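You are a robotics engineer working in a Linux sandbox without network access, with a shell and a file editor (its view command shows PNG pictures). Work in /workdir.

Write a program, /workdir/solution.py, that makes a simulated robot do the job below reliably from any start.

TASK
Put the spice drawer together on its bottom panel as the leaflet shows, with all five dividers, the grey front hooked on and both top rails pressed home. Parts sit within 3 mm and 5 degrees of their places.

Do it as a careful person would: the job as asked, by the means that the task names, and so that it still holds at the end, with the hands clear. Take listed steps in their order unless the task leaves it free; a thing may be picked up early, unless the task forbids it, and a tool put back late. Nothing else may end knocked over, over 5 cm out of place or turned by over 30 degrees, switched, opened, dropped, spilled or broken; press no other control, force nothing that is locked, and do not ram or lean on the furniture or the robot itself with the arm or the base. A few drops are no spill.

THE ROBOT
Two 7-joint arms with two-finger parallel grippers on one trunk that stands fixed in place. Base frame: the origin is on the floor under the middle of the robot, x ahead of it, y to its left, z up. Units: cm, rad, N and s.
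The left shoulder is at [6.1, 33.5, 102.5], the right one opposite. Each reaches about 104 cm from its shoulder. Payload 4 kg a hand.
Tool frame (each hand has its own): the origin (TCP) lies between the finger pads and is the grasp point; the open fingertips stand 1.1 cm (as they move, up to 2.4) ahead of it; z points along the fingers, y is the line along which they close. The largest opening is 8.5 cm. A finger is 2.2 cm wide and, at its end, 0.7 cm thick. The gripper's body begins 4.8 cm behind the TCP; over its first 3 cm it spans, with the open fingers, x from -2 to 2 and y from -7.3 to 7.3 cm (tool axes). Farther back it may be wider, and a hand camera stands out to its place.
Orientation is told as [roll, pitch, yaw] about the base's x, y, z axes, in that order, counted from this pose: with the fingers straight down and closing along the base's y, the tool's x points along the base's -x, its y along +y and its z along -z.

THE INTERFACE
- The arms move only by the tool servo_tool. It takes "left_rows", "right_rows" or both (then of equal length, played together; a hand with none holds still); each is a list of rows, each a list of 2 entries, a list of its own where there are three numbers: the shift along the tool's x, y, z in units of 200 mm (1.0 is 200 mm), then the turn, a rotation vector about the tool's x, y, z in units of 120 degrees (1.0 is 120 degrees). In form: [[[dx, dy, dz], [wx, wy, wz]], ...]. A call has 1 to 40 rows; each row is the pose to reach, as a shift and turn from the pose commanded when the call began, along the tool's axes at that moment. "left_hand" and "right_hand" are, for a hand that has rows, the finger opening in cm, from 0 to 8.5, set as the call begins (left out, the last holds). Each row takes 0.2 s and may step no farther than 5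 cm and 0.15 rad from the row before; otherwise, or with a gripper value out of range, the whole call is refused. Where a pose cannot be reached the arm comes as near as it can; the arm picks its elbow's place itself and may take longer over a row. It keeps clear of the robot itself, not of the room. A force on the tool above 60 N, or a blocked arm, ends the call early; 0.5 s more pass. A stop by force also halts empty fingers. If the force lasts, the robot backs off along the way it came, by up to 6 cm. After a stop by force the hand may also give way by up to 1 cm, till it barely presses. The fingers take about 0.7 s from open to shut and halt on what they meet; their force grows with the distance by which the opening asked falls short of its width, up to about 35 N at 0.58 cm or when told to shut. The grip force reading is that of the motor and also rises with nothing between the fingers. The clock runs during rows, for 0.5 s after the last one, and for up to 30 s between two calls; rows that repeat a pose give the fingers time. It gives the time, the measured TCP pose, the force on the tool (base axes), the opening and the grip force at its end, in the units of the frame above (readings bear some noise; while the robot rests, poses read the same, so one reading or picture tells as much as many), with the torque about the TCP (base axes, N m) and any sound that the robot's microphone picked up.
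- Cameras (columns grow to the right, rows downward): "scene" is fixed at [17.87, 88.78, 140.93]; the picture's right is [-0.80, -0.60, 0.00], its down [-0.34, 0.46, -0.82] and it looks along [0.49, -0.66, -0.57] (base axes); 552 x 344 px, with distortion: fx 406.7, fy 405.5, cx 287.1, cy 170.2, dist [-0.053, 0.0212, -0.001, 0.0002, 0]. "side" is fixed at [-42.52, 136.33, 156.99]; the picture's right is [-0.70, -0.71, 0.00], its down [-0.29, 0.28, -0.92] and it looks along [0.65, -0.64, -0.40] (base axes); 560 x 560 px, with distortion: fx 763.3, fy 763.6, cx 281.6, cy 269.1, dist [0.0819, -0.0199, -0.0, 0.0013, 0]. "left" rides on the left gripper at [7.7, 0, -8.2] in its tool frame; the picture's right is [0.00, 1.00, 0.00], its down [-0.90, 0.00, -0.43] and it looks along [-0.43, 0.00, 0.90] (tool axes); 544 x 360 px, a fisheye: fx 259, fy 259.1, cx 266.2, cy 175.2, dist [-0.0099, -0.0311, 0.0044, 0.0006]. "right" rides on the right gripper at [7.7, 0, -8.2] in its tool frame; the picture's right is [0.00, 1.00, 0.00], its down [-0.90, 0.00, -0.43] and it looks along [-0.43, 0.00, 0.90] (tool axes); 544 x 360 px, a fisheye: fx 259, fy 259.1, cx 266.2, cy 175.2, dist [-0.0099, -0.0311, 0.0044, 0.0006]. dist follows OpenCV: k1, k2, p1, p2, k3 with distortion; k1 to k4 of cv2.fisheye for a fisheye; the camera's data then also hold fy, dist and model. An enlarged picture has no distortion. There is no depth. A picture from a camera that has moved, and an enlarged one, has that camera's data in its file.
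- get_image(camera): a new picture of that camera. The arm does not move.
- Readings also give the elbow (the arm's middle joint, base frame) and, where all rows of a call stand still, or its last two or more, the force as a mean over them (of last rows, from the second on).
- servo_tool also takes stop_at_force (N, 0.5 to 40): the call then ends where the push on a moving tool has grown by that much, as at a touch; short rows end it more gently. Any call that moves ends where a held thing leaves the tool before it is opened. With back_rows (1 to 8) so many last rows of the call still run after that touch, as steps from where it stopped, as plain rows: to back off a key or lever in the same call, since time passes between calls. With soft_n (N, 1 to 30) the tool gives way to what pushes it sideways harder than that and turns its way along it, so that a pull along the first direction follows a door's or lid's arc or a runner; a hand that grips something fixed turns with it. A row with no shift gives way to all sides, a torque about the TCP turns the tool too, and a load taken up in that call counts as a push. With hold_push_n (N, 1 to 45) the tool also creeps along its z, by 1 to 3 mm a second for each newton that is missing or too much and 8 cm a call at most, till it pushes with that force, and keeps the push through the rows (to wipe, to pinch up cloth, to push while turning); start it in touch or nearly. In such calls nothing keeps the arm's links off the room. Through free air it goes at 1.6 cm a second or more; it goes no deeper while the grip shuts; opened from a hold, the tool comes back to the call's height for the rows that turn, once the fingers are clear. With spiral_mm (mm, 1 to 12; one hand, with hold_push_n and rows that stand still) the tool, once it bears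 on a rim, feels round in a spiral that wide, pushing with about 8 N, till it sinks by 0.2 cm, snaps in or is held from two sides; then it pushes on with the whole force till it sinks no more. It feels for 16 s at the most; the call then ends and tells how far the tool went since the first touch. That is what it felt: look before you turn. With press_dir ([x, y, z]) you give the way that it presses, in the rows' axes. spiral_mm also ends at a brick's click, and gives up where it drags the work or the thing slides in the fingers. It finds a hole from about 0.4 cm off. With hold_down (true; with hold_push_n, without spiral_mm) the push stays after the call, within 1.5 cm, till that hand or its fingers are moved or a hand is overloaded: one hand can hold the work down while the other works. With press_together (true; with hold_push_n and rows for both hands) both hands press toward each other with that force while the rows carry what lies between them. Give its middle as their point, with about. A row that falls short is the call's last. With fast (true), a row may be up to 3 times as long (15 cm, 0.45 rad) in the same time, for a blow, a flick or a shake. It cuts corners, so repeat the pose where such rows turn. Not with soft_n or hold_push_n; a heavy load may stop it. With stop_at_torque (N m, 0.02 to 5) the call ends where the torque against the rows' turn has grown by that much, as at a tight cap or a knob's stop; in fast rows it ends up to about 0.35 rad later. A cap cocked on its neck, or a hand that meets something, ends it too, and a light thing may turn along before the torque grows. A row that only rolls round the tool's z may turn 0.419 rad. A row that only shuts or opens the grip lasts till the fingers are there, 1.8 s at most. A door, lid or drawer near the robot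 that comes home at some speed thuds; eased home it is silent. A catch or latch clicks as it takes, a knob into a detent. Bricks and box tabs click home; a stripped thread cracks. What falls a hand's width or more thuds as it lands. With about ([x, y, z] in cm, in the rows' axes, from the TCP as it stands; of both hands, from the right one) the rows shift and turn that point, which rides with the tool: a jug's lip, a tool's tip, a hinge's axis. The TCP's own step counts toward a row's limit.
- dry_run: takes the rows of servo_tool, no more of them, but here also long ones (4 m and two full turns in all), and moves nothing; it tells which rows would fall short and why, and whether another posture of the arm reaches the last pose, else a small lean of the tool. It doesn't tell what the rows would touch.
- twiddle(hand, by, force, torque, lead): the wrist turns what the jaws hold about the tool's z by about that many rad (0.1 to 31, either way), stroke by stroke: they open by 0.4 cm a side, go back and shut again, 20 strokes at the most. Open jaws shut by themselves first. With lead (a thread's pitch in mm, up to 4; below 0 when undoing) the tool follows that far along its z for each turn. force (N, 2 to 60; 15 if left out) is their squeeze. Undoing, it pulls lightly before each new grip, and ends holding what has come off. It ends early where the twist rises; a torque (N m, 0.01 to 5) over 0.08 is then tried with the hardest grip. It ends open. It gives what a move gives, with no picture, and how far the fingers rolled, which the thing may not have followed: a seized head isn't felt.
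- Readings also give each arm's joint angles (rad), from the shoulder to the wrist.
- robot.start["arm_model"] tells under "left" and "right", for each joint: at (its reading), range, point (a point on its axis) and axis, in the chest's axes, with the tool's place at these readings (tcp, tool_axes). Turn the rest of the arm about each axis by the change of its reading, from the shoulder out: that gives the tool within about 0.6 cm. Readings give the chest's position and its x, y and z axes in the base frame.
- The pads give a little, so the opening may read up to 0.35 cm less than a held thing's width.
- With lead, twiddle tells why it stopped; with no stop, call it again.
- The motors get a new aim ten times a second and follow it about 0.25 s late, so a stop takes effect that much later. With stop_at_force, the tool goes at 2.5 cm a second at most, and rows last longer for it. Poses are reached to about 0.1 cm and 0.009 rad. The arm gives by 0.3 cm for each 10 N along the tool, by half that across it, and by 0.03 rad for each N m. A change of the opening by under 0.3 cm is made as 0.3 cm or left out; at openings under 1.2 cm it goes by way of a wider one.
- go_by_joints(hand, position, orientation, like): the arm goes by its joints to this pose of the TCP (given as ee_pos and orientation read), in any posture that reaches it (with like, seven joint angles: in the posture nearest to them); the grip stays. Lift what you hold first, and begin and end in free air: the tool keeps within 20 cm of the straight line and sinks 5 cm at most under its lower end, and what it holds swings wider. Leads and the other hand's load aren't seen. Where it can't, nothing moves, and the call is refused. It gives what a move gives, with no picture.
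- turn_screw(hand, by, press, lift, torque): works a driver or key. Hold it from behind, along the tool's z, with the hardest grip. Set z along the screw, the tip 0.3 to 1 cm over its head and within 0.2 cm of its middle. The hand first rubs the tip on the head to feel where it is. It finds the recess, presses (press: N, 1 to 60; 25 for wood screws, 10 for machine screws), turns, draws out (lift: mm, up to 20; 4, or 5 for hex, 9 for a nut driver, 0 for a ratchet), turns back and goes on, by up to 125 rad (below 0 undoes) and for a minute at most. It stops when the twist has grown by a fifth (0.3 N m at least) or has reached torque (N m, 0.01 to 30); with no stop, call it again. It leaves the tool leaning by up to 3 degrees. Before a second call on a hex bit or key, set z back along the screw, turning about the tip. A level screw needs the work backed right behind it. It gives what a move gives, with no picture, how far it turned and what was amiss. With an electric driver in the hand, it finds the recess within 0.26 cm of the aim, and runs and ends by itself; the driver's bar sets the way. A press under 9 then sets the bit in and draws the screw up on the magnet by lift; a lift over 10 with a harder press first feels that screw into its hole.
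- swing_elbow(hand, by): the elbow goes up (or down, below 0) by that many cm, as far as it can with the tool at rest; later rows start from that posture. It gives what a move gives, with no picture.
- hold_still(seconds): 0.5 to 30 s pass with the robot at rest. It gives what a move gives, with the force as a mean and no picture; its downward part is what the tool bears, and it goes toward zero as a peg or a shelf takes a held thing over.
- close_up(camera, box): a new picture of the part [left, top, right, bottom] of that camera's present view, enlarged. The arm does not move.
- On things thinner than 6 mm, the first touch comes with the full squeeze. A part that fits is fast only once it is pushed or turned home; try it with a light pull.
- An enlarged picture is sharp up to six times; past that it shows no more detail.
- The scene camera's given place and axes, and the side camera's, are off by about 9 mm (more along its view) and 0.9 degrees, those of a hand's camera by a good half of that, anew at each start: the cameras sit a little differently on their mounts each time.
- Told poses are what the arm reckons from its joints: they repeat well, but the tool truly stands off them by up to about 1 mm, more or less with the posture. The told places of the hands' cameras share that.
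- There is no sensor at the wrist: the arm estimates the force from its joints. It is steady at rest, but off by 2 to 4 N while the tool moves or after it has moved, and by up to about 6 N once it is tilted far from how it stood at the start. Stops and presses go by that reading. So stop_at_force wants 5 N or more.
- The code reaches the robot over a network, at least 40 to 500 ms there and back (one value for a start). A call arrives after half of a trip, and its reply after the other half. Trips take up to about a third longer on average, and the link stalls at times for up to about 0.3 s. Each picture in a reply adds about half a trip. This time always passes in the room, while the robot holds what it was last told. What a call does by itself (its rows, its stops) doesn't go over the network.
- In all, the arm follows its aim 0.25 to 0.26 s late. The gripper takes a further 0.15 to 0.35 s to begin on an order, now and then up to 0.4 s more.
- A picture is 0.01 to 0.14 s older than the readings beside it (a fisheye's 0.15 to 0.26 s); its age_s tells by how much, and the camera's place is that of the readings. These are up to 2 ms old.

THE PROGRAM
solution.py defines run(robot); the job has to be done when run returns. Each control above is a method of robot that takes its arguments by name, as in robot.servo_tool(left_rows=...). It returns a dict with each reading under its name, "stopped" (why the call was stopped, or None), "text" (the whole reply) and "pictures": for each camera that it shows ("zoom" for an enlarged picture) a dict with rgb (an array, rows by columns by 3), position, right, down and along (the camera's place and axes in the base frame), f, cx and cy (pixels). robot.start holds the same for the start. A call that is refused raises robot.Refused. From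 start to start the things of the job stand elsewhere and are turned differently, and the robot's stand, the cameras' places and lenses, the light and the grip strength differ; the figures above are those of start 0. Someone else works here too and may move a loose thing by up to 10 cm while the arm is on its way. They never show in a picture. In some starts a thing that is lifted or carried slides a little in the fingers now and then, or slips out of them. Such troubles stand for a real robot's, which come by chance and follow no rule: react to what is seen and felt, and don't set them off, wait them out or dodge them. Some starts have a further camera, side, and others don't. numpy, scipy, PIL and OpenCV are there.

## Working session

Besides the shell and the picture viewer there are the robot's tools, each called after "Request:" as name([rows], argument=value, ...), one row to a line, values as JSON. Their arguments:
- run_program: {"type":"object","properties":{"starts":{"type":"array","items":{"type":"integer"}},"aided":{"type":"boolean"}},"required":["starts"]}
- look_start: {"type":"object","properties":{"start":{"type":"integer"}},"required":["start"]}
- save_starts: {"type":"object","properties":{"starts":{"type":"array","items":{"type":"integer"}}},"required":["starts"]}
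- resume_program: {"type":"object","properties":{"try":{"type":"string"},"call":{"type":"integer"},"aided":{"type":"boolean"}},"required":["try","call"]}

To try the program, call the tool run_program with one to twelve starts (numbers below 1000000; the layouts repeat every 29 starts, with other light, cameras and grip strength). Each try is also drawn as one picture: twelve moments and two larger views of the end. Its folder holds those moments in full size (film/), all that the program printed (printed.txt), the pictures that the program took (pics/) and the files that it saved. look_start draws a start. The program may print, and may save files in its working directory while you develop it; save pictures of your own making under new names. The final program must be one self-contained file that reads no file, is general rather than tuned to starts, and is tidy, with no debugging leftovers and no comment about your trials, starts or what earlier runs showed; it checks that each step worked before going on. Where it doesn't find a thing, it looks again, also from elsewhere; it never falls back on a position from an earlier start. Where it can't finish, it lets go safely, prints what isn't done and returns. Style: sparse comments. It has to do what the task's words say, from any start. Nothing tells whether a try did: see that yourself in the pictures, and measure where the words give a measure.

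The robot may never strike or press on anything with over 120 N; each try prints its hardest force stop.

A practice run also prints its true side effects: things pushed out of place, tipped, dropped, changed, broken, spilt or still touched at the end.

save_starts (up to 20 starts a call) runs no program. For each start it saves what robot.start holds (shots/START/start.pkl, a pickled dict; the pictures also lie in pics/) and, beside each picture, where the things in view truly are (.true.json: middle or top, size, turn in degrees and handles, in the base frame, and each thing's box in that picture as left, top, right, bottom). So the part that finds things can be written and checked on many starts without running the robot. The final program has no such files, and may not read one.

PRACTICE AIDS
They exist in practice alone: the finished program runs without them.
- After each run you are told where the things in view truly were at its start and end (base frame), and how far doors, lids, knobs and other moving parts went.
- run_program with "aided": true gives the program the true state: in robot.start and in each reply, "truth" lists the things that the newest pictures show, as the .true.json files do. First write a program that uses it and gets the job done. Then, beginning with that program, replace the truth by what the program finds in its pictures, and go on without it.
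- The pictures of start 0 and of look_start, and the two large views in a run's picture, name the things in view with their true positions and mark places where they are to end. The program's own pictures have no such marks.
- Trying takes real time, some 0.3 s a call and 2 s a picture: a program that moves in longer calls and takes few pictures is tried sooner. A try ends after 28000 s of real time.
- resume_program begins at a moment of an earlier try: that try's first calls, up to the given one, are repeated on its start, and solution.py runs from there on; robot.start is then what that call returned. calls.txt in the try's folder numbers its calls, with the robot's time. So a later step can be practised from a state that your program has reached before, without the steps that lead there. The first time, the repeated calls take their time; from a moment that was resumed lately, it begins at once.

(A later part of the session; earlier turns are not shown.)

```bash
cd /workdir && cat src/c_vision.py src/e_find.py
```

```text
class Node:
    """A rigid transform, and how far it may lie from its first value (per axis; 0 fixes the axis)."""

    def __init__(self, T, sigma=(0,) * 6):
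        self.T = np.array(T)
        self.loosen(sigma)

    def loosen(self, sigma):
        self.prior, self.sigma = self.T.copy(), np.array(sigma, float)


class Chained:
    chain = ()

    @property
    def T(self):
        T = np.eye(4)
        for node in self.chain:
            T = T @ node.T
        return T


class Body(Chained):
    def __init__(self, shape, chain, kind=None):
        self.shape, self.chain, self.kind = shape, list(chain), kind
        self.home, self.first_hold, self.seat = None, None, None


def camera_pose(picture):
    axes = np.array([picture["right"], picture["down"], picture["along"]]).T
    return frame(picture["position"], Rotation.from_matrix(axes).as_matrix())


class View(Chained):
    def __init__(self, picture, chain, screens=()):
        self.picture, self.chain, self.screens = picture, list(chain), list(screens)
        self.rgb = np.asarray(picture["rgb"], np.float32)
        self.size = np.array(self.rgb.shape[1::-1])

    def pixels(self, P):
        """Pixels of points given in the camera's own axes."""
        p = self.picture
        k = p.get("dist")
        if p.get("model") == "fisheye":
            r = np.hypot(P[..., 0], P[..., 1]) + 1e-9
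            a = np.minimum(np.arctan2(r, P[..., 2]), 1.5)
            xy = P[..., :2] * (a * (1 + k[0] * a**2 + k[1] * a**4 + k[2] * a**6 + k[3] * a**8) / r)[..., None]
        else:
            xy = P[..., :2] / np.maximum(P[..., 2:], 1e-3)
            if k is not None:
                r2 = np.minimum((xy**2).sum(-1, keepdims=True), 1.5)
                xy = xy * (1 + k[0] * r2 + k[1] * r2**2)
        return xy * [p["f"], p.get("fy", p["f"])] + [p["cx"], p["cy"]]

    def project(self, P):
        return self.pixels(apply(inv(self.T), P))

    def sees(self, P, bodies=(), border=3):
        T = self.T
        local = apply(inv(T), P)
        uv = self.pixels(local)
        ok = (uv > border).all(1) & (uv < self.size - 1 - border).all(1) & (unit(local)[:, 2] > 0.5)
        for body in list(bodies) + self.screens:
            back = inv(body.T)
            ok[ok] = ~body.shape.hits(apply(back, T[:3, 3]), apply(back, P[ok]))
        return ok

    def sample(self, image, uv):
        uv = uv.astype(np.float32)
        return cv2.remap(image, uv[..., 0], uv[..., 1], cv2.INTER_LINEAR, borderMode=cv2.BORDER_REPLICATE)


class Edges:
    """The visible edge points of a body in a view, with the picture's contrast across each of them."""
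    HALF = 24

    def __init__(self, view, body, scene, reach):
        self.view, self.body = view, body
        shape, T, C = body.shape, body.T, view.T
        P, normals = apply(T, shape.points), shape.normals @ T[:3, :3].T
        facing = np.einsum("ijk,ik->ij", normals, unit(C[:3, 3] - P))
        ok = facing.max(1) > 0.12
        ok[ok] = view.sees(P[ok] + 0.03 * normals[ok].sum(1), scene)
        D = shape.along @ T[:3, :3].T
        tangent = view.project(P + D / 2) - view.project(P - D / 2)
        scale = view.picture["f"] / np.linalg.norm(P - C[:3, 3], axis=1)
        length = np.linalg.norm(tangent, axis=1)
        ok &= length > 0.2 * scale * np.linalg.norm(D, axis=1)
        self.index = np.flatnonzero(ok)
        self.n = len(self.index)
        if not self.n:
            return
        self.local, self.scale, self.facing, tangent = shape.points[ok], scale[ok], facing[ok], tangent[ok]
        self.uv = view.project(P[ok])
        self.normal = unit(tangent[:, ::-1] * [-1, 1])
        self.pitch = max(0.5, reach * np.median(self.scale) / self.HALF)
        offsets = np.arange(-self.HALF - 1, self.HALF + 2) * self.pitch
        line = self.uv[:, None] + offsets[:, None] * self.normal[:, None]
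        image = cv2.GaussianBlur(view.rgb, (0, 0), max(0.7, 0.7 * self.pitch))
        profile = sum(view.sample(image, line + t * tangent[:, None]) for t in np.linspace(-0.4, 0.4, 5)) / 5
        slope = (profile[:, 2:] - profile[:, :-2]) * max(1, 1 / self.pitch)
        grey = slope.mean(-1, keepdims=True)
        c = np.sqrt(grey[..., 0] ** 2 + 3 * ((slope - grey) ** 2).sum(-1))
        contrast = c[:, 1:-1] / (profile[:, 2:-2].mean(-1) + 25)
        peak = (c[:, 1:-1] >= c[:, :-2]) & (c[:, 1:-1] > c[:, 2:]) & (contrast > 0.025)
        bend = np.minimum(c[:, :-2] - 2 * c[:, 1:-1] + c[:, 2:], -1e-6)
        self.peak_at = offsets[2:-2] + self.pitch * np.clip(0.5 * (c[:, :-2] - c[:, 2:]) / bend, -0.5, 0.5)
        self.peak = np.where(peak, contrast / (contrast + 0.12), 0)

    def shift(self):
        """How far each point has moved across its edge since the contrast was read (px)."""
        return ((self.view.project(apply(self.body.T, self.local)) - self.uv) * self.normal).sum(1)

    def jacobians(self):
        view = self.view
        P = apply(self.body.T, self.local)
        uv = view.project(P)
        pull = np.stack([((view.project(P + 0.01 * e) - uv) * self.normal).sum(1) / 0.01 for e in np.eye(3)], 1)
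        found = {}
        for chain, sign in ((self.body.chain, 1), (view.chain, -1)):
            T = np.eye(4)
            for node in chain:
                T = T @ node.T
                if node.sigma.any():
                    g = sign * pull @ T[:3, :3]
                    found[node] = found.get(node, 0) + np.c_[g, np.cross(apply(inv(T), P), g)]
        return found

    def match(self, width):
        """Distance to the likeliest contrast peak (px) and its weight, for a tolerance in cm."""
        miss = self.peak_at - self.shift()[:, None]
        tolerance = np.maximum(width * self.scale, 0.8)[:, None]
        like = self.peak * np.exp(-0.5 * (miss / tolerance) ** 2)
        best = like.argmax(1)[:, None]
        return np.take_along_axis(miss, best, 1)[:, 0], np.take_along_axis(like, best, 1)[:, 0]


def read_edges(views, bodies, scene, reach):
    scene = list(dict.fromkeys(list(bodies) + list(scene)))
    found = (Edges(v, b, scene, reach) for v in views for b in bodies)
    return [e for e in found if e.n]


def fit(views, bodies, scene=(), widths=(0.2, 0.1, 0.05, 0.035)):
    """Moves all loose nodes until the bodies' edges lie on the pictures' edges. Returns the nodes' covariances."""
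    covariance = {}
    for width in widths:
        edges = read_edges(views, bodies, scene, 3.5 * width)
        nodes = list(dict.fromkeys(n for x in list(views) + list(bodies) for n in x.chain if n.sigma.any()))
        if not nodes:
            break
        slot = {node: slice(6 * i, 6 * i + 6) for i, node in enumerate(nodes)}
        stiffness = np.concatenate([np.maximum(n.sigma, 1e-6) ** -2.0 for n in nodes])
        rows = []
        for e in edges:
            J = np.zeros((e.n, 6 * len(nodes)))
            for node, block in e.jacobians().items():
                J[:, slot[node]] = block
            rows.append(J)
        for _ in range(5):
            H = np.diag(stiffness)
            g = -stiffness * np.concatenate([twist(inv(n.prior) @ n.T) for n in nodes])
            for e, J in zip(edges, rows):
                miss, weight = e.match(width)
                weight = weight / (1.0 + (0.04 * e.scale) ** 2)
                H += J.T @ (J * weight[:, None])
                g += J.T @ (weight * miss)
            step = np.linalg.solve(H, g)
            for node in nodes:
                node.T = node.T @ pose(step[slot[node]][:3], step[slot[node]][3:])
        full = np.linalg.inv(H)
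        covariance = {node: full[slot[node], slot[node]] for node in nodes}
    return covariance


def support(views, bodies, scene=(), width=0.05):
    """The share of the bodies' visible edges that lie on contrast peaks; each axis of a body counts alike."""
    edges = read_edges(views, bodies, scene, 0.25)
    if sum(e.n for e in edges) < 12:
        return 0.0
    like = np.minimum(np.concatenate([e.match(width)[1] for e in edges]) / 0.4, 1)
    axis = np.concatenate([e.body.shape.along[e.index].argmax(1) for e in edges])
    counts = np.bincount(axis, minlength=3)
    weights = np.minimum(counts, 8) * [1, 1, 0.5]
    return float(np.bincount(axis, like, 3) / np.maximum(counts, 1) @ weights / weights.sum())


# Ranges of the warmth (log of red over blue) and of the lightness of each part's top, counted from those of the bench.
MAPLE, WALNUT = ((0.17, 0.5), (0.0, 0.45)), ((0.45, 0.85), (-1.0, -0.22))
TINT = {"panel": MAPLE, "side": MAPLE, "end": MAPLE, "dark": WALNUT, "rail": WALNUT,
        "light": ((0.44, 0.88), (-0.18, 0.35)), "front": ((-0.06, 0.14), (0.1, 0.48))}


def tints(view):
    logs = np.log(view.rgb + 8)
    both = np.dstack([logs[..., 0] - logs[..., 2], logs.mean(-1)])
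    greyish = (both[..., 1] > 4.2) & (np.abs(both[..., 0]) < 0.2)
    return both - (np.median(both[greyish], 0) if greyish.mean() > 0.05 else np.float32([0, 5.1]))


def tint_match(both, glare, kind):
    """How like the part's colour each pixel is. Where the picture is overexposed, it may read too low."""
    low, high = np.float32(TINT[kind]).T
    off = (both - np.clip(both, low, high)) / np.float32([0.05, 0.08])
    return np.exp(-0.5 * (np.where(glare[..., None], np.maximum(off, 0), off) ** 2).sum(-1))


def from_above(view, image, z, step, radius):
    """The image as it would look from above if all lay at height z, the part of it in sight, and its middle."""
    middle = view.T[:2, 3] + 6 * view.T[:2, 2] - 4 * view.T[:2, 1]
    ticks = np.arange(-round(radius / step), round(radius / step) + 1) * step
    grid = np.dstack([*np.meshgrid(middle[0] + ticks, middle[1] + ticks), np.full((len(ticks),) * 2, z)])
    few = grid[::4, ::4]
    seen = view.sees(few.reshape(-1, 3)).reshape(few.shape[:2]).astype(np.float32)
    return view.sample(image, view.project(grid)), cv2.resize(seen, grid.shape[:2]), middle


def rectangles(view, kind, z, length, width, count):
    """Places (x, y, yaw) where the picture shows a level rectangle of this size and the part's tint at height z."""
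    step = 0.2 if width < 10 else 0.4
    image, seen, middle = from_above(view, np.dstack([tints(view), view.rgb[..., 0]]), z, step, 38)
    image, glare = image[..., :2].copy(), image[..., 2] > 246
    dx, dy = (cv2.Sobel(image, cv2.CV_32F, *d) / 8 for d in ((1, 0), (0, 1)))
    power = (dx**2 + dy**2).sum(-1) + 0.025**2
    straight, diagonal = (dx**2 - dy**2).sum(-1) / power * seen, 2 * (dx * dy).sum(-1) / power * seen
    colour = tint_match(image, glare, kind) * seen + 0.5 * (1 - seen)
    size = image.shape[0]
    long, wide = round(length / step), max(1, round(width / step))
    a, b = round(length / 2 / step), width / 2 / step
    found = []
    for yaw in np.arange(0, math.pi, 0.03):
        turn = cv2.getRotationMatrix2D(((size - 1) / 2,) * 2, math.degrees(yaw), 1)
        across = cv2.warpAffine(straight * math.cos(2 * yaw) + diagonal * math.sin(2 * yaw), turn, (size, size))
        hidden = 0.35 * (1 - cv2.warpAffine(seen, turn, (size, size)))
        lines = np.maximum(-across, hidden)
        flanks = cv2.dilate(cv2.blur(lines, (long - 3, 1)), np.ones((2, 1)))
        beyond = cv2.blur(lines, (round(1.2 / step), 1))
        tips = cv2.dilate(cv2.blur(np.maximum(across, hidden), (1, max(1, wide - 2))), np.ones((1, 3)))
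        up, down, past = math.ceil(b), -math.floor(b), a + round(0.9 / step)
        score = np.minimum(np.roll(flanks, up, 0), np.roll(flanks, down, 0))
        score += 0.35 * (np.roll(tips, a, 1) + np.roll(tips, -a, 1))
        beyond = np.minimum(np.roll(beyond, round(b), 0), np.roll(beyond, -round(b), 0))
        score -= 0.15 * (np.roll(beyond, past, 1) + np.roll(beyond, -past, 1))
        score *= cv2.blur(cv2.warpAffine(colour, turn, (size, size)), (long - 3, max(1, wide - 2)))
        peaks = np.argwhere((score > 0.45) & (score == cv2.dilate(score, np.ones((5, 9)))))
        for row, column in peaks:
            place = apply(flat(*middle, 0, yaw), np.array([column - (size - 1) / 2, row - (size - 1) / 2, 0]) * step)
            found.append((score[row, column], place[0], place[1], yaw))
    kept = []
    for _, x, y, yaw in sorted(found, reverse=True):
        offsets = [apply(inv(flat(k[0], k[1], 0, k[2])), (x, y, 0)) for k in kept]
        if not any(abs(d[0]) < 1.2 and abs(d[1]) < 0.5 + width / 4 and abs(math.sin(yaw - k[2])) < 0.2
                   for d, k in zip(offsets, kept)):
            kept.append((x, y, yaw))
        if len(kept) == count:
            break
    return kept


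def top_only(shape, z):
    top = copy.copy(shape)
    keep = shape.points[:, 2] > z
    top.points, top.along, top.normals = shape.points[keep], shape.along[keep], shape.normals[keep]
    return top


def buried(kind, T, scene, margin=0.1):
    """Whether the middle plane of a part at T would lie within the bench, or within the margin of other bodies."""
    P = apply(T, [(x, 0, z * HEIGHT[kind]) for x in range(-10, 11) for z in (0.2, 0.5, 0.8)])
    inside = [P[:, 2] < BENCH + 0.1] + [b.shape.distance(apply(inv(b.T), P)) < margin for b in scene]
    return np.any(inside, 0).mean() > 0.4


def standing(views, kind, floor, scene, count):
    """Upright parts of one kind with their undersides near the height floor, each with its score, best first."""
    shape = SHAPES[kind]
    outline = top_only(shape, HEIGHT[kind] - 0.8) if kind in ("side", "end", "dark", "light") else shape
    turns = {"side": (0, 2), "end": (0, 2), "front": (0, 2), "panel": (0, 1)}.get(kind, (0,))
    found = []
    for view in views:
        for x, y, yaw in rectangles(view, kind, floor + HEIGHT[kind], 2 * shape.hi[0], THICK[kind], count):
            for turn in turns:
                T = flat(x, y, floor, yaw + turn * math.pi / 2)
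                if any(np.abs(twist(inv(T) @ b.T) * [1, 2, 0, 0, 0, 10]).max() < 0.5 for _, b in found):
                    continue
                body = Body(outline, [Node(T, (0.4, 0.3, 0.7 if kind == "panel" else 0.1, 0, 0, 0.02))], kind)
                near = [v for v in views if v is view or np.linalg.norm(v.T[:2, 3] - (x, y)) < 26]
                fit(near, [body], scene, widths=(0.5, 0.25, 0.1, 0.05) if kind == "panel" else (0.2, 0.1, 0.05))
                found.append((support(near, [body], scene), body))
                body.shape = shape
    return sorted(found, key=lambda f: -f[0])


def distinct(ends, tolerance, count):
    """Which lines (pairs of complex ends, per view) are the first that run along no earlier one in any view."""
    kept, left = [], np.arange(len(ends))
    while len(left) and len(kept) < count:
        p, q = ends[left[0], :, :1], ends[left[0], :, 1:]
        kept.append(left[0])
        left = left[np.abs(((ends[left] - p) * np.abs(q - p) / (q - p)).imag).mean(2).min(1) > tolerance]
    return kept


class Overhead:
    """A view redrawn as from straight above, where straight edges are straight; and the ends of the long ones."""
    STEP, RADIUS, LENGTH = 0.125, 27, 18

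    def __init__(self, view, z):
        image, seen, middle = from_above(view, np.log(view.rgb + 8), z, self.STEP, self.RADIUS)
        self.eye, self.corner = view.T[:3, 3], np.r_[middle - self.RADIUS, z]
        slope = cv2.Sobel(image, cv2.CV_32F, 1, 0) + 1j * cv2.Sobel(image, cv2.CV_32F, 0, 1)
        self.field = (slope**2).sum(-1) / ((np.abs(slope) ** 2).sum(-1) + 0.1) * seen
        size, long, found = len(image), round(self.LENGTH / self.STEP), []
        for yaw in np.arange(0, math.pi, 0.015):
            turn = cv2.getRotationMatrix2D((size // 2,) * 2, math.degrees(yaw), 1)
            across = self.field.real * math.cos(2 * yaw) + self.field.imag * math.sin(2 * yaw)
            lines = cv2.blur(cv2.warpAffine(-across, turn, (size, size)), (long, 1))
            for row, column in np.argwhere((lines > 0.35) & (lines == cv2.dilate(lines, np.ones((3, long))))):
                ends = np.array([(column - size // 2 + s * long / 2, row - size // 2, 0) for s in SIGNS])
                found.append((-lines[row, column], apply(flat(*middle, z, yaw), ends * self.STEP)))
        ends = np.reshape([ends for _, ends in sorted(found, key=lambda f: f[0])], (-1, 2, 3))
        self.ends = ends[distinct(self.pixels(ends)[:, None], 3.5, 120)]

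    def pixels(self, P):
        way = P - self.eye
        xy = (self.eye - self.corner)[:2] + way[..., :2] * (self.corner[2] - self.eye[2]) / way[..., 2:]
        return xy @ (1, 1j) / self.STEP

    def strength(self, P, along):
        """How clearly the picture shows an edge through each point in its direction, from -1 to 1."""
        at = self.pixels(P)
        rows, columns = (np.clip(v.round(), 0, len(self.field) - 1).astype(int) for v in (at.imag, at.real))
        return -(self.field[rows, columns] * np.exp(-2j * np.angle(self.pixels(P + 0.1 * along) - at))).real


def loose_edges(overheads, scene, near):
    """The ends of straight edges that all views agree on, near a point and off the known bodies; best first."""
    lines = []
    for a, b in itertools.permutations(overheads, 2):
        planes = np.cross(b.ends[:, 0] - b.eye, b.ends[:, 1] - b.eye)
        reach = (planes @ (b.eye - a.eye)) / ((a.ends - a.eye) @ planes.T + 1e-9)
        ends = (a.eye + (a.ends - a.eye)[:, None] * reach.transpose(0, 2, 1)[..., None]).reshape(-1, 2, 3)
        heights, apart = ends[..., 2] - BENCH, np.linalg.norm((ends.mean(1) - near)[:, :2], axis=1)
        lines.append(ends[(heights.min(1) > -0.3) & (heights.max(1) < 15) & (np.ptp(heights, axis=1) < 10) & (apart < 20)])
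    lines = np.concatenate(lines)
    P = np.linspace(lines[:, 0], lines[:, 1], 16, axis=1)
    clear = np.mean([o.strength(P, unit(lines[:, 1:] - lines[:, :1])) for o in overheads], (0, 2))
    lines = lines[np.argsort(-clear)[:(clear > 0.3).sum()]]
    lines = lines[distinct(np.stack([o.pixels(lines) for o in overheads], 1), 2.5, 100)]
    return [line for line in lines
            if all(b.shape.distance(apply(inv(b.T), np.linspace(*line, 12))).mean() > 0.35 for b in scene)]


def boards_along(overheads, shape, line, lengthwise):
    """The likeliest pose of a plain board that has the line as one of its long edges."""
    x = unit(line[1] - line[0]) * np.sign((line[1] - line[0]) @ lengthwise)
    y = unit(np.cross((0, 0, 1), x))
    slack = max(shape.hi[0] - np.linalg.norm(line[1] - line[0]) / 2, 0) + 0.6
    rolls = np.array([frame(line.mean(0), np.c_[x, y, np.cross(x, y)]) @ pose(rotvec=(roll, 0, 0)) @ pose((0, s, 0))
                      for roll in np.arange(0, 2 * math.pi, 0.06) for s in (shape.lo[1], shape.hi[1])])

    def scores(T, axis):
        some, total, count = shape.along[:, axis] > 0, 0, 1e-6
        P, D, N0, N1 = (v[some] @ T[:, :3, :3].transpose(0, 2, 1)
                        for v in (shape.points, shape.along, *shape.normals.transpose(1, 0, 2)))
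        P = P + T[:, None, :3, 3]
        for o in overheads:
            seen = np.maximum(*((N * unit(o.eye - P)).sum(-1) for N in (N0, N1))) > 0.1
            total, count = total + (o.strength(P, D) * seen).sum(1), count + seen.sum(1)
        return total / count

    T = np.array([T @ pose((s, 0, 0)) for T in rolls[np.argsort(-scores(rolls, 0))[:24]]
                  for s in np.arange(-slack, slack, 0.2)])
    score = scores(T, 0) + 0.7 * scores(T, 2) + 0.2 * scores(T, 1)
    return score.max(), T[score.argmax()]


def fallen(views, kind, scene, lost, guesses):
    """The pose of a part that was dropped at the pose lost and may lie any way up, or None."""
    shape, t = SHAPES[kind], THICK[kind] / 2
    plain = Shape([span(around(0, shape.hi[0]), (-t, t), (0, HEIGHT[kind]))], step=1.2)
    overheads = [Overhead(view, BENCH + 4) for view in views]
    boards = [boards_along(overheads, plain, line, lost[:3, 0]) for line in loose_edges(overheads, scene, lost[:3, 3])]
    boards = [T for _, T in sorted(boards, key=lambda b: -b[0]) if not buried(kind, T, scene)][:10]
    boards += [T @ pose((0, 0, HEIGHT[kind]), (math.pi, 0, 0)) for T in boards]
    fits = [(15, None)]
    for T, weight in [(T, 2) for T in guesses] + [(T, 1) for T in boards]:
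        body = Body(shape, [Node(T, (0.3, 0.3, 0.3, 0.1 / weight**3, 0.03, 0.03))])
        fit(views, [body], scene)
        if not buried(kind, body.T, scene):
            seen = sum(e.n for e in read_edges(views, [body], scene, 0.25))
            fits.append((weight * seen * (support(views, [body], scene) - 0.72), body.T))
    return max(fits, key=lambda f: f[0])[1]


def refit(views, part, scene):
    """Follows a standing part that may have been nudged."""
    node, start = part.chain[0], part.T
    fits = [(0.78, start)]
    for shift in (0, 0.4, -0.4, 0.8, -0.8):
        node.T = start @ pose((0, shift, 0))
        node.loosen((0.3, 0.3, 0.05, 0.03, 0.01, 0.02))
        fit(views, [part], scene)
        fits.append((support(views, [part], scene), node.T))
        if fits[-1][0] > 0.88:
            break
    node.T = max(fits, key=lambda f: f[0])[1]
```

```bash
cd /workdir && cat src/f_plan.py
```

```text
QUARTER = math.pi / 2
# The height of the bench, and the y at which a higher one adjoins it.
BENCH, BENCH_END = 74.0, -45.0
# Places on the panel, in the order of the leaflet. The front takes either of its two.
SEATS = {
    "side": [flat(0, s * SIDE_Y, PANEL_TOP, (1 + s) * QUARTER) for s in SIGNS],
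    "end": [flat(s * END_X, 0, PANEL_TOP, s * QUARTER) for s in SIGNS],
    "dark": [flat(0, y, PANEL_TOP) for y in DARK_Y],
    "light": [flat(x, 0, PANEL_TOP, QUARTER) for x in LIGHT_X],
    "front": [flat(s * FRONT_X, 0, 0.25, s * QUARTER) for s in SIGNS],
    "rail": [flat(0, s * SIDE_Y, PANEL_TOP + WALL) for s in SIGNS],
}
COUNT = {"side": 2, "end": 2, "dark": 2, "light": 3, "front": 1, "rail": 2}
# How far above its seat a part first meets the others, and which of them guide it.
ENTRY = {"side": 1.2, "end": 5.6, "dark": 5.6, "light": 5.6, "front": 1.4, "rail": 0.8}
GUIDE = {"side": None, "end": "side", "dark": "end", "light": "side", "front": "end", "rail": "side"}
RACKED, RACK_FLOOR, RACK_TOP = ("side", "end", "dark", "light"), 0.8, 2.2
RACK = Shape([], [span((-12.5, 12.5), (-1.9, 1.9), (0, RACK_TOP))])
COMBS = Shape([span(around(s * 8.2, 1.3), (-2.2, 2.2), (0, RACK_TOP)) for s in SIGNS],
              [span((-9.5, 9.5), (-2.2, 2.2), (0, RACK_FLOOR))])
TRUNK = Shape([], [span((-20, 14), (-24, 24), (0, 125))])

Move = collections.namedtuple("Move", "cost arm part goal grasp")


def hand_pose(p, heading, tilt):
    """The fingers point down and, by tilt, toward the heading; the camera rides on that side."""
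    c, s = math.cos(tilt), math.sin(tilt)
    return flat(*p, heading) @ frame((0, 0, 0), np.array([[c, 0, s], [0, -1, 0], [s, 0, -c]]))


@functools.cache
def grasps(arm, kind):
    """Costs and tool poses of the grasps on a part's upper edge. The camera should see the part's far end."""
    costs, poses = [], []
    for s, tilt, ahead in itertools.product(SIGNS, (0.4, 0.55, 0.7, 0.85), (0,) if kind == "light" else (-2.5, 0, 2.5)):
        z = HEIGHT[kind] + 0.7 * (kind == "front")
        if kind == "rail":
            z = 0.2 + fingertip(THICK[kind]) * math.cos(tilt) + 1.1 * math.sin(tilt)
        G = hand_pose((s * (ahead - 1.3 * math.sin(tilt)), 0, z), (1 - s) * QUARTER, tilt)
        row = arm.lens.pixels(apply(inv(G @ arm.told_mount), (s * SHAPES[kind].hi[0], 0, HEIGHT[kind])))[1]
        costs.append(10 * (tilt - 0.6) ** 2 + 0.3 * abs(ahead) + np.clip((14 - row) / 6, 0, 5))
        poses.append(G)
    return np.array(costs), np.array(poses)


def strain(arm, T, rise):
    """What it costs the arm to work between each of the poses T and a pose above it."""
    way = T[:, :3, :3] @ arm.kin.wrist + T[:, :3, 3] - arm.kin.shoulder
    low, high = np.linalg.norm(way, axis=1), np.linalg.norm(way + (0, 0, rise), axis=1)
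    stretch = np.maximum(low, high)
    turn = np.arccos(np.clip((unit(T[:, :2, 0]) * unit(way[:, :2])).sum(1), -1, 1))
    cost = np.maximum(stretch - 64, 0) ** 2 / 30 + np.maximum(stretch - 69.5, 0) ** 2 + np.maximum(turn - 1.5, 0) ** 2
    return np.where((stretch > MAX_STRETCH) | (low < MIN_STRETCH), np.inf, cost)


def moves(arms, part, goal):
    """For each arm and each way round that the part fits: the arm, the goal, and the costs and poses of the grasps."""
    for arm in arms:
        costs, G = grasps(arm, part.kind)
        costs = costs + strain(arm, part.T @ G, 4) / 3 + 2 * arm.failed_at(part.T @ G)
        for turn in (0, math.pi) if part.kind in ("dark", "light", "rail") else (0,):
            turned = goal @ flat(0, 0, 0, turn)
            yield arm, turned, costs + strain(arm, turned @ G, ENTRY[part.kind] + 0.6), G


def easy_moves(arms, part, goal):
    """The ways for one arm to take the part and set it at the goal, the easiest first."""
    options = [Move(cost, arm, part, turned, G) for arm, turned, costs, poses in moves(arms, part, goal)
               for cost, G in zip(costs, poses) if cost < math.inf]
    for move in sorted(options, key=lambda m: m.cost)[:30]:
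        poses = [part.T, raised(part.T, 4), move.goal, raised(move.goal, ENTRY[part.kind] + 0.6)]
        if all(move.arm.kin.posture(T @ move.grasp) is not None for T in poses):
            yield move


def share_out(arms, parts, goals):
    """Moves that take the parts to the goals, as many as can be and the hardest first."""
    table = [[next(easy_moves(arms, part, goal), None) for goal in goals] for part in parts]
    plans = [[table[i][j] for i, j in zip(some, order) if table[i][j]]
             for some in itertools.combinations(range(len(parts)), min(len(parts), len(goals)))
             for order in itertools.permutations(range(len(goals)), len(some))]
    return sorted(min(plans, key=lambda plan: (-len(plan), sum(m.cost for m in plan))), key=lambda m: -m.cost)


def watch_poses(arm, q, shape, T):
    """Where the other hand's camera sees a part at T from the side, clear of this arm in posture q; best first."""
    free, busy, points = arm.other, arm.kin.skeleton(q), apply(T, shape.points[::2])
    hand, fingers = Body(gripper_shape(1, whole=True), [Node(arm.kin.forward(q)[0])]), gripper_shape(8.5)
    options = []
    for angle, distance, height, turn in itertools.product(
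            np.arange(-0.25, 1.3, 0.25), (27, 34, 42), (BENCH + 17, BENCH + 26), (0, QUARTER, -QUARTER)):
        heading = (angle - QUARTER) * np.sign(free.kin.shoulder[1])
        lean = math.atan(distance / (height + 7 - T[2, 3])) - (0.55 if turn else 0.1)
        W = flat(*T[:2, 3], height, heading) @ pose((-distance, 0, 0), (0, -lean, 0)) @ hand_pose((0, 0, 0), turn, 0.25)
        if MIN_STRETCH + 2 < free.kin.stretch(W) < EASY_STRETCH:
            view = View(free.lens.picture, [Node(W), free.mount], [hand, Body(fingers, [Node(W)])])
            broadside = min(abs(unit(view.T[:3, 3] - T[:3, 3]) @ T[:3, 1]), 0.6)
            options.append((view.sees(points, border=20).mean() + broadside - distance / 200 - abs(yaw_of(W)) / 12, W))
    for _, W in sorted(options, key=lambda o: -o[0]):
        posture = free.kin.posture(W)
        if posture is not None:
            links = free.kin.skeleton(posture)
            if np.linalg.norm(links[:, None] - busy, axis=-1).min() > 19 and TRUNK.distance(links[8:]).min() > 9:
                yield W


def room(shape, T, obstacles):
    """The least gap between the lower edges of a shape at T and the obstacles."""
    P = apply(T, shape.points[shape.points[:, 2] < 0.1][::2] + (0, 0, 1))
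    return min([b.shape.distance(apply(inv(b.T), P)).min() for b in obstacles], default=9.0)


def finger_room(part, G, obstacles):
    """The least gap between the obstacles and the faces of a part where the grasp G holds it."""
    pads = itertools.product((-1.2, 0, 1.2), around(0, THICK[part.kind] / 2), (0, fingertip(THICK[part.kind])))
    P = apply(part.T @ G, list(pads))
    return min([b.shape.distance(apply(inv(b.T), P)).min() for b in obstacles], default=9.0)


def working_place(arms, T, parts, seats, obstacles):
    """Where to slide the panel so that the parts can be brought to their seats and the front has room."""

    def effort(kind, goal):
        costs = [c.min() for part in parts if part.kind == kind for _, _, c, _ in moves(arms, part, goal)]
        crowding = max(1.2 - room(SHAPES[kind], goal, obstacles), 0) if kind == "front" else 0
        return min(costs + [30]) + 12 * crowding if costs else 0

    def cost(shift):
        there = pose(shift) @ T
        gaps = [room(SHAPES["panel"], pose(t * np.array(shift)) @ T, obstacles) for t in (0, 0.33, 0.67, 1)]
        work = sum((min if kind == "front" else max)(effort(kind, there @ seat) for seat in free)
                   for kind, free in seats.items() if free)
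        return work + 15 * max(min(1.2, gaps[0]) - min(gaps), 0) + 0.7 * np.linalg.norm(shift) + any(shift)

    return pose(min(itertools.product(range(0, -15, -1), range(-5, 6), (0,)), key=cost)) @ T


def width_at(kind, G):
    return THICK[kind] if abs(G[1, 1]) > 0.5 else HEIGHT[kind]


def backed(G, distance):
    """A grasp, drawn straight off the side of the part that it comes from."""
    return pose(-distance * unit(G[:3, 2] * (0, 1, 1))) @ G


@functools.cache
def any_grasps(kind):
    """Costs and tool poses of grasps from all four long sides of a part."""
    found = []
    for quarter, x, heading, tilt, depth in itertools.product(
            range(4), (0, 3.2, -3.2, 6.4, -6.4, 9.8, -9.8), (0, math.pi), (0, 0.3, 0.65), (0.47, 1.1, 1.7, 2.3)):
        width, height = (HEIGHT[kind], THICK[kind]) if quarter % 2 else (THICK[kind], HEIGHT[kind])
        if width < 7 and (tilt < 0.5 or (depth > 1 and not quarter % 2)):
            tip = hand_pose((x, 0, height / 2 - depth + 1.1 * math.sin(tilt)), heading, tilt)
            G = pose((0, 0, HEIGHT[kind] / 2), (quarter * QUARTER, 0, 0)) @ tip @ pose((0, 0, -fingertip(width)))
            found.append(((x / 8) ** 2 + (1 + 3 * tilt) / depth + 0.3 * (x * math.cos(heading) > 0), G))
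    return found


def gap(a, b):
    """The least gap between two bodies."""
    return min(q.shape.distance(apply(inv(q.T) @ p.T, p.shape.points)).min(initial=9) for p, q in ((a, b), (b, a)))


def hands_clear(kind, G, H):
    """Whether two hands can hold a part by these grasps at once, and each come to it and leave it."""

    def hand(grasp, back):
        return Body(solid_gripper(width_at(kind, grasp) + 1.6), [Node(backed(grasp, back))])

    return all(gap(hand(G, a), hand(H, b)) > 1.5 for a, b in ((0, 0), (5, 0), (0, 5)))


def opening_for(arm, part, G, obstacles):
    """How far to open the fingers to get at a fallen part by the grasp G; None if it can't be had so."""
    T, width = part.T @ G, width_at(part.kind, G)
    near = [b for b in obstacles if np.linalg.norm((b.T - T)[:2, 3]) < 40]

    def free(opening, back):
        hand = Body(solid_gripper(opening), [Node(part.T @ backed(G, back))])
        return apply(hand.T, hand.shape.points)[:, 2].min() > BENCH and all(gap(hand, b) > -0.03 for b in near)

    if free(width, 0) and all(arm.kin.posture(P) is not None for P in (T, part.T @ backed(G, 6), raised(T, 8))):
        return next((width + play for play in (1.6, 1.0, 0.5) if all(free(width + play, d) for d in (0, 2, 5))), None)
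    return None


def meeting_pose(giver, G, H, kind):
    """Where the giver, holding a part by G, can offer it to the other hand's grasp H; or None."""
    arms = (giver, giver.other)
    P = np.array([flat(56, y, BENCH + 25, yaw * math.pi / 6) @ pose(rotvec=(roll * math.pi / 8, 0, 0))
                  for y, yaw, roll in itertools.product((0, 10, -10), range(12), range(16))])
    P = P @ pose((0, 0, -HEIGHT[kind] / 2))
    costs, spread = np.abs(P[:, 1, 3]) / 20, 0
    for arm, T in zip(arms, (P @ G, P @ H)):
        side = np.sign(arm.kin.shoulder[1])
        costs = costs + strain(arm, T, 0) + 4 * (1 - T[:, :3, 2] @ unit((0.4, -0.65 * side, -0.65))) + 50 * (T[:, 2, 2] > 0.1)
        spread = spread + side * (T[:, :3, :3] @ arm.kin.wrist + T[:, :3, 3])[:, 1]
    costs[spread < 20] = np.inf
    for k in np.argsort(costs)[:min(12, (costs < 8).sum())]:
        postures = [arm.kin.posture(P[k] @ grasp) for arm, grasp in zip(arms, (G, H))]
        if all(q is not None for q in postures):
            first, second = (arm.kin.skeleton(q) for arm, q in zip(arms, postures))
            if np.linalg.norm(first[:13, None] - second[:13], axis=-1).min() > 20:
                return P[k]
    return None


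def in_turn(kind, options, finals):
    """Arms and grasps for a stray part: those of the final moves, then those that need one handover, then the rest."""
    yield from ((move.arm, move.grasp) for move in finals)
    later = []
    for _, arm, G in sorted(options, key=lambda o: o[0]):
        if any(move.arm is not arm and hands_clear(kind, G, move.grasp) for move in finals):
            yield arm, G
        else:
            later.append((arm, G))
    yield from later
```

```bash
cd /workdir && sed -n 1,340p src/g_job.py
```

```text
# Kinds that stand together, and where to look first for them, counted sideways from the panel.
GROUPS = {("dark", "light"): -25, ("side", "end"): 28, ("front",): 48, ("rail",): -38}
# Shifts tried after a part has landed on a rim: away from the end that was caught, and across the part at that end.
NUDGES = [(0, 0), (0.05, 0), (0, 0.1), (0, -0.1), (0.12, 0), (-0.1, 0), (0, 0.17), (0, -0.17), (0.2, 0), (-0.2, 0)]
TIPS = [(-11, 0, 0), (11, 0, 0)]
# The point of the tool about which a held part turns when one of its ends is caught.
PADS = np.array([0, 0, 2.0])


def floor_of(kind):
    return BENCH + RACK_FLOOR * (kind in RACKED)


def on_bench(T):
    return flat(*T[:2, 3], BENCH, yaw_of(T))


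def group_of(kind):
    return next(kinds for kinds in GROUPS if kind in kinds)


class Job:
    def __init__(self, robot):
        readings = dict(robot.start)
        self.arms = [Arm(robot, hand, readings) for hand in HANDS]
        self.arms[0].other, self.arms[1].other = self.arms[::-1]
        self.base = Node(flat(65, 20, BENCH))
        self.panel = Body(SHAPES["panel"], [self.base], "panel")
        self.loose, self.placed, self.strays, self.racks = [], [], [], []
        self.centre = self.base.T[:2, 3]
        self.random = np.random.default_rng(0)

    @property
    def drawer(self):
        return [self.panel] + self.placed

    @property
    def scene(self):
        return self.drawer + self.loose + self.strays

    def left_to_fit(self, kind):
        return COUNT[kind] - sum(b.kind == kind for b in self.placed)

    def unfound(self, kind):
        return self.left_to_fit(kind) - sum(b.kind == kind for b in self.loose + self.strays)

    def free_seats(self, kind):
        return [seat for seat in SEATS[kind] if self.left_to_fit(kind) and all(b.seat is not seat for b in self.placed)]

    def fly(self, arm, *poses, grip=None):
        """Goes to the poses by way of a level at which the hand and its load clear all parts."""
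        level = BENCH + 15
        if arm.load:
            level = max(level, BENCH + 10.5 - arm.hold[:3, 3] @ poses[0][2, :3])
        up, over = (arm.drawn_in(raised(T, max(level - T[2, 3], 0)), 72) for T in (arm.aim, poses[0]))
        arm.travel([up], [over, *poses], grip)

    def park(self, arm):
        """Takes the hand out of the way, and untwists the arm."""
        T = hand_pose((49, 46 * np.sign(arm.kin.shoulder[1]), BENCH + 31), 0, 0)
        if np.linalg.norm(arm.T[:3, 3] - T[:3, 3]) > 3:
            self.fly(arm, T)
            if np.abs(arm.q - arm.kin.posture(T)).max() > 1.7:
                arm.jump(T)

    # Finding things

    def spots(self, first):
        """Points of the bench to look at: the given one, then others by their distance from it."""
        x, y = self.centre
        grid = [(x + dx, y + dy) for dx in (-8, 8, 22) for dy in range(-52, 70, 15) if y + dy > BENCH_END + 3]
        return [tuple(first)] + sorted(grid, key=lambda p: np.hypot(1.5 * (p[0] - first[0]), p[1] - first[1]))

    def view_from(self, arm, T, sigma=(0,) * 6):
        """A view from T, or from as near to it as the arm comes."""
        with contextlib.suppress(Trouble):
            self.fly(arm, arm.drawn_in(T), grip=8.5)
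        return arm.look(sigma=sigma)

    def view_of(self, spot, arm=None):
        T = hand_pose((min(spot[0] - 8, self.centre[0] + 16), max(spot[1], BENCH_END + 7), BENCH + 26), 0, 0.5)
        if arm is None:
            left, right = self.arms
            near_enough = left.kin.stretch(T) < max(EASY_STRETCH + 4, right.kin.stretch(T))
            arm = left if near_enough or not right.calibrated else right
        self.park(arm.other)
        return self.view_from(arm, T)

    def find_drawer(self):
        arm, before = self.arms[0], self.base.T
        for spot in self.spots(before[:2, 3])[:12]:
            view = self.view_of(spot, arm)
            if self.placed:
                kind = "rail" if self.left_to_fit("rail") < 2 else "side"
                found = standing([view], kind, BENCH + SEATS[kind][0][2, 3], [], 5)
                found = [b.T @ inv(seat) for _, b in found[:4] for seat in SEATS[kind]] + [before]
            else:
                found = [b.T for _, b in standing([view], "panel", BENCH, [], 3)[:1]]
            fits = []
            for T, turn in itertools.product(found, (0, math.pi)):
                self.base.T = T @ flat(0, 0, 0, turn)
                if not self.placed or abs(yaw_of(inv(before) @ self.base.T)) < QUARTER:
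                    fits.append((self.locate([view]), self.base.T))
            score, self.base.T = max(fits + [(0.78, before)], key=lambda f: f[0])
            if score > 0.78:
                return
        raise Trouble("the bottom panel was not found")

    def locate(self, views):
        """Fits the drawer to the views. Returns how well it fits."""
        scene = self.scene + [arm.load for arm in self.arms if arm.load]
        if self.arms[0].calibrated:
            self.base.T = on_bench(self.base.T)
        self.base.loosen((0.5, 0.5, 0.05, 0.001, 0.001, 0.03))
        fit(views, self.drawer, scene, widths=(0.4, 0.2, 0.1, 0.05, 0.035))
        self.base.T = flat(*self.base.T[:3, 3], yaw_of(self.base.T))
        return support(views, self.drawer, scene)

    def calibrate(self, arm):
        """Finds how the hand's camera sits on its mount, from views of the drawer from several sides."""
        for _ in range(3):
            self.park(arm.other)
            views, before = [], self.base.T
            way = math.atan2(*(before[:3, 3] - arm.kin.shoulder)[1::-1])
            for heading, tilt, back in ((0, 0.45, 3), (1.2, 0.6, 5), (-1.2, 0.6, 5), (0, 0.8, 10)):
                T = flat(*before[:3, 3], way + heading) @ hand_pose((-back, 0, 15 + 5 * bool(self.placed)), 0, tilt)
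                if arm.kin.stretch(T) > EASY_STRETCH + 6:
                    T = flat(*before[:3, 3], way + heading / 3) @ hand_pose((-back, 0, 22), 0, tilt + 0.25)
                views.append(self.view_from(arm, T, (0.02, 0.02, 0.02, 0.0005, 0.0005, 0.0005)))
            self.base.T = on_bench(before)
            self.base.loosen((0.1, 0.1, 0, 0, 0, 0.01) if arm.other.calibrated else (1, 1, 0, 0, 0, 0.03))
            fit(views, self.drawer, self.scene, widths=(0.8, 0.4, 0.2, 0.1, 0.05, 0.035))
            if min(support([view], self.drawer, self.scene) for view in views) > 0.77:
                arm.mount.loosen((0,) * 6)
                arm.calibrated = True
                return
            arm.mount.T, self.base.T = arm.told_mount, before
            self.find_drawer()
        raise Trouble(f"the {arm.hand} camera could not be calibrated")

    def search(self, kinds, first=None):
        """Looks over the bench until all loose parts of these kinds are known."""
        spots = self.spots(self.centre + (2, GROUPS[kinds]) if first is None else first)
        seen = []
        while any(self.unfound(kind) for kind in kinds):
            if not spots or len(seen) > 24:
                raise Trouble(f"a {' or '.join(k for k in kinds if self.unfound(k))} was not found")
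            seen.append(spots.pop(0))
            view = self.view_of(seen[-1])
            found = [f for kind in kinds if self.unfound(kind)
                     for f in standing([view], kind, floor_of(kind), self.scene, COUNT[kind] + 3)]
            doubtful = []
            for score, body in sorted(found, key=lambda f: -f[0]):
                kind, (x, y) = body.kind, body.T[:2, 3]
                if score < 0.6 or not BENCH_END < y < self.centre[1] + 72 or x > self.centre[0] + 30:
                    continue
                if not self.unfound(kind) or buried(kind, body.T, self.scene, THICK[kind] / 2 + 0.15):
                    continue
                off_centre = min(math.dist((x, y), spot) for spot in seen) > 5
                if score > (0.9 if off_centre else 0.84) and math.dist((x, y), view.T[:2, 3]) < 28:
                    self.loose.append(body)
                    if kind in RACKED:
                        self.racks.append(Body(RACK, [Node(raised(body.T, -RACK_FLOOR))]))
                elif off_centre:
                    doubtful.append(body)
            spots[:0] = [tuple(b.T[:2, 3]) for b in doubtful if self.unfound(b.kind)][:1]

    def confirm(self, part, view):
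        """Refines a loose part's place from close by. Returns whether it faces the way that it seemed to."""
        node, level, fits = part.chain[0], flat(*part.T[:2, 3], floor_of(part.kind), yaw_of(part.T)), []
        for turn in (0, math.pi) if part.kind in ("side", "end") else (0,):
            node.T = level @ flat(0, 0, 0, turn)
            node.loosen((0.5, 0.5, 0, 0, 0, 0.03))
            fit([view], [part], self.scene, widths=(0.3, 0.15, 0.07, 0.035))
            fits.append((support([view], [part], self.scene), turn, node.T))
        score, turn, node.T = max(fits, key=lambda f: f[0])
        if score < 0.78:
            raise Trouble(f"the {part.kind} is not where it was")
        return not turn

    def measure_hold(self, arm, views):
        """Finds how the held part lies in the fingers. Its own hand sees it edge-on, and so can't see it pitch."""
        part, node = arm.load, arm.load.chain[1]
        part.chain[0] = views[0].chain[0]
        alone, pivot, start, fits = len(views) == 1, apply(inv(node.T), PADS), node.T, []
        for pitch, drop in itertools.product((0,) if alone else (0, -0.05, 0.05, -0.12, 0.12), (0, 0.5, 1, 1.5, -0.5)):
            node.T = start @ pose(pivot - (0, 0, drop), (0, pitch, 0)) @ pose(-pivot)
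            node.loosen((0.03, 0.05, 0.3, 0.001, 0.002, 0.004) if alone else (0.2, 0.05, 0.3, 0.001, 0.03, 0.004))
            fit(views, [part], self.scene, widths=(0.3, 0.15, 0.07, 0.035))
            fits.append((support(views, [part], self.scene) + 0.04 * (not fits), node.T))
            if fits[-1][0] > 0.95:
                break
        score, T = max(fits, key=lambda f: f[0])
        node.T = T if score > 0.75 else start
        return score > 0.75

    def glance(self, arm):
        return self.measure_hold(arm, [arm.look()])

    def sight(self, arm, zoom=False):
        """Measures the held part and the drawer with both hands' cameras."""
        part, views, before = arm.load, [arm.look()], self.base.T
        part.chain[0] = views[0].chain[0]
        corners = itertools.product(*zip(part.shape.lo - (3, 2, 4), part.shape.hi + (3, 2, 1)))
        views.append(arm.other.look(apply(part.T, list(corners)), (0.2, 0.2, 0.2, 0.003, 0.003, 0.003)))
        if zoom:
            s, x = np.sign(inv(arm.hold)[0, 0]), part.shape.hi[0]
            end = itertools.product((s * (x - 5), s * (x + 1.5)), (-2, 2), (-1, HEIGHT[part.kind]))
            views.append(arm.look(apply(part.T, list(end))))
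            views[2].chain[0] = part.chain[0]
        if self.locate(views) < 0.72:
            self.base.T = before
            raise Trouble("the drawer is not where it was")
        views[1].chain[0].loosen((0,) * 6)
        return self.measure_hold(arm, views)

    def check_hold(self, arm, measured):
        moved = twist(pose(-PADS) @ arm.hold @ inv(arm.load.first_hold) @ pose(PADS))
        if not measured or np.linalg.norm(moved[:3]) > 0.6 or np.linalg.norm(moved[3:]) > 0.15:
            raise Slipped(f"the {arm.load.kind} slid in the fingers")

    # Moving things

    def make_room(self):
        """Slides the panel with the fingertips to where the arms reach all round it."""
        arm, seats = self.arms[0], {kind: self.free_seats(kind) for kind in SEATS}
        obstacles = self.racks + [b for b in self.loose if b.kind not in RACKED]
        goal = working_place(self.arms, self.base.T, self.loose, seats, obstacles)[:2, 3]
        for near_enough in (0.5, 1.2, 1.2):
            shift = np.r_[goal - self.base.T[:2, 3], 0]
            if np.linalg.norm(shift) < near_enough:
                return
            self.park(arm.other)
            top = PANEL_TOP + HEIGHT["dark"] * (self.left_to_fit("dark") < 2) + fingertip(6.5)
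            presses = [self.base.T @ hand_pose((0, 0, top), heading, 0) for heading in (0, math.pi)]
            T = arm.drawn_in(max(presses, key=lambda T: T[:2, 0] @ (T[:2, 3] - arm.kin.shoulder[:2])), 70)
            self.fly(arm, raised(T, 1), grip=6.5)
            arm.move(raised(T, -0.8), pace=0.3, stop_at_force=6)
            arm.move(*[arm.aim] * 5, pose(shift + 0.5 * unit(shift)) @ arm.aim, pace=0.5, hold_push_n=20)
            arm.move(raised(arm.aim, 1), pace=0.3)
            arm.go(frame(arm.T[:3, 3] + (0, 0, 2), T[:3, :3]))
            self.base.T = pose(shift) @ self.base.T
            self.find_drawer()

    def plan(self, kind):
        for last_try in (False, True):
            goals = [self.base.T @ seat for seat in self.free_seats(kind)]
            if kind == "front" and not last_try:
                goals = [goal for goal in goals if room(SHAPES[kind], goal, self.racks) > 0.4]
            plan = share_out(self.arms, [b for b in self.loose if b.kind == kind], goals)
            if plan:
                return plan[0]
            self.make_room()
        raise Trouble(f"no arm can bring the {kind} to its place")

    def close_on(self, arm, part, G, sigma, least_support):
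        """Brings the open fingers to the grasp, shuts them, and measures how the part lies between them."""
        if arm.move(part.T @ G, stop_at_force=8, pace=0.5):
            raise Trouble(f"the fingers met something on their way to the {part.kind}")
        arm.grip(0)
        view, seen, others = arm.look(), Body(part.shape, [Node(part.T, sigma)]), [b for b in self.scene if b is not part]
        fit([view], [seen], others)
        if abs(arm.opening - width_at(part.kind, G)) > 0.25 or support([view], [seen], others) < least_support:
            raise Trouble(f"the fingers did not close on the {part.kind}")
        arm.load, arm.load_width, part.first_hold = part, arm.opening, inv(view.chain[0].T) @ seen.T
        part.chain = [view.chain[0], Node(part.first_hold)]

    def take(self, kind):
        """Grips a loose part of this kind where it stands. Returns the move to go on with, or None."""
        move = self.plan(kind)
        arm, part, G = move.arm, move.part, move.grasp
        grasp = part.T @ G
        neighbours = [b for b in self.scene + self.racks * (kind not in RACKED) if b is not part]
        self.park(arm.other)
        try:
            self.fly(arm, arm.drawn_in(raised(grasp, 9), 71), grip=THICK[kind] + 1.8)
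            if not self.confirm(part, arm.look()):
                return None
            play = np.clip(finger_room(part, G, neighbours) - 1.05, 0.2, 0.9)
            arm.go(raised(part.T @ G, 3.5), grip=THICK[kind] + 2 * play)
            self.close_on(arm, part, G, (0.2, 0.2, 0.03, 0.005, 0.003, 0.02), 0.75)
        except Trouble as trouble:
            print(f"Looking again: {trouble}.")
            self.release(arm, THICK[kind])
            arm.bad_grasps.append(grasp)
            self.loose = [b for b in self.loose if b.kind not in group_of(kind)]
            self.search(group_of(kind), grasp[:2, 3])
            return None
        self.loose.remove(part)
        part.home = part.T
        return move

    def release(self, arm, width, way=(0, 0, 3.5)):
        if arm.load:
            arm.unload()
        arm.play([arm.T] * 2)
        arm.grip(width + 1.4)
        arm.move(pose(way) @ arm.aim, pace=2)

    def put_back(self, arm):
        """Sets the held part down where it was taken from. Returns whether it sits there."""
        part = arm.load
        if np.linalg.norm((arm.T @ arm.hold - part.home)[:2, 3]) > 1:
            arm.go(raised(arm.aim, 1.5), pace=0.5)
            self.park(arm.other)
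            self.fly(arm, arm.drawn_in(raised(part.home, 3) @ inv(arm.hold), 72))
            self.glance(arm)
        arm.go(raised(part.home, 2) @ inv(arm.hold), pace=1)
        self.settle(arm, raised(part.home, 2))
        return self.sink(arm, part.home, self.glance)

    # Getting back a part that was dropped

    def seek(self, part):
        """Finds a stray part, from views all round the place where it was lost."""
        lost, others = part.T, [b for b in self.scene if b is not part]
        arm = min(self.arms, key=lambda a: math.dist(a.kin.shoulder, lost[:3, 3]))
        for shift in ((0, 0), (-4, 9), (-4, -9), (6, 0)):
            views = [self.view_of(lost[:2, 3] + shift + d, arm) for d in ((-6, -4), (2, -12), (6, 4), (-2, 12))]
            before = self.base.T
            if self.locate(views) < 0.72:
                self.base.T = before
            for b in self.loose:
                refit(views, b, others)
            seats = [raised(self.base.T @ seat, z) for seat in self.free_seats(part.kind) for z in (0, ENTRY[part.kind])]
            T = fallen(views, part.kind, others, lost, [part.home] + seats)
            if T is not None:
                part.chain = [Node(T)]
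                return
        raise Trouble(f"the dropped {part.kind} was not found")

    def approach(self, arm, part, G, opening):
        """Looks at a stray part from just off the grasp, and grips it."""
        arm.go(part.T @ backed(G, 6), grip=opening)
        part.chain[-1].loosen((0.15, 0.15, 0.15, 0.01, 0.005, 0.005))
        fit([arm.look()], [part], self.scene)
        arm.go(part.T @ backed(G, 3))
        self.close_on(arm, part, G, (0.15, 0.15, 0.15, 0.02, 0.01, 0.01), 0)
```

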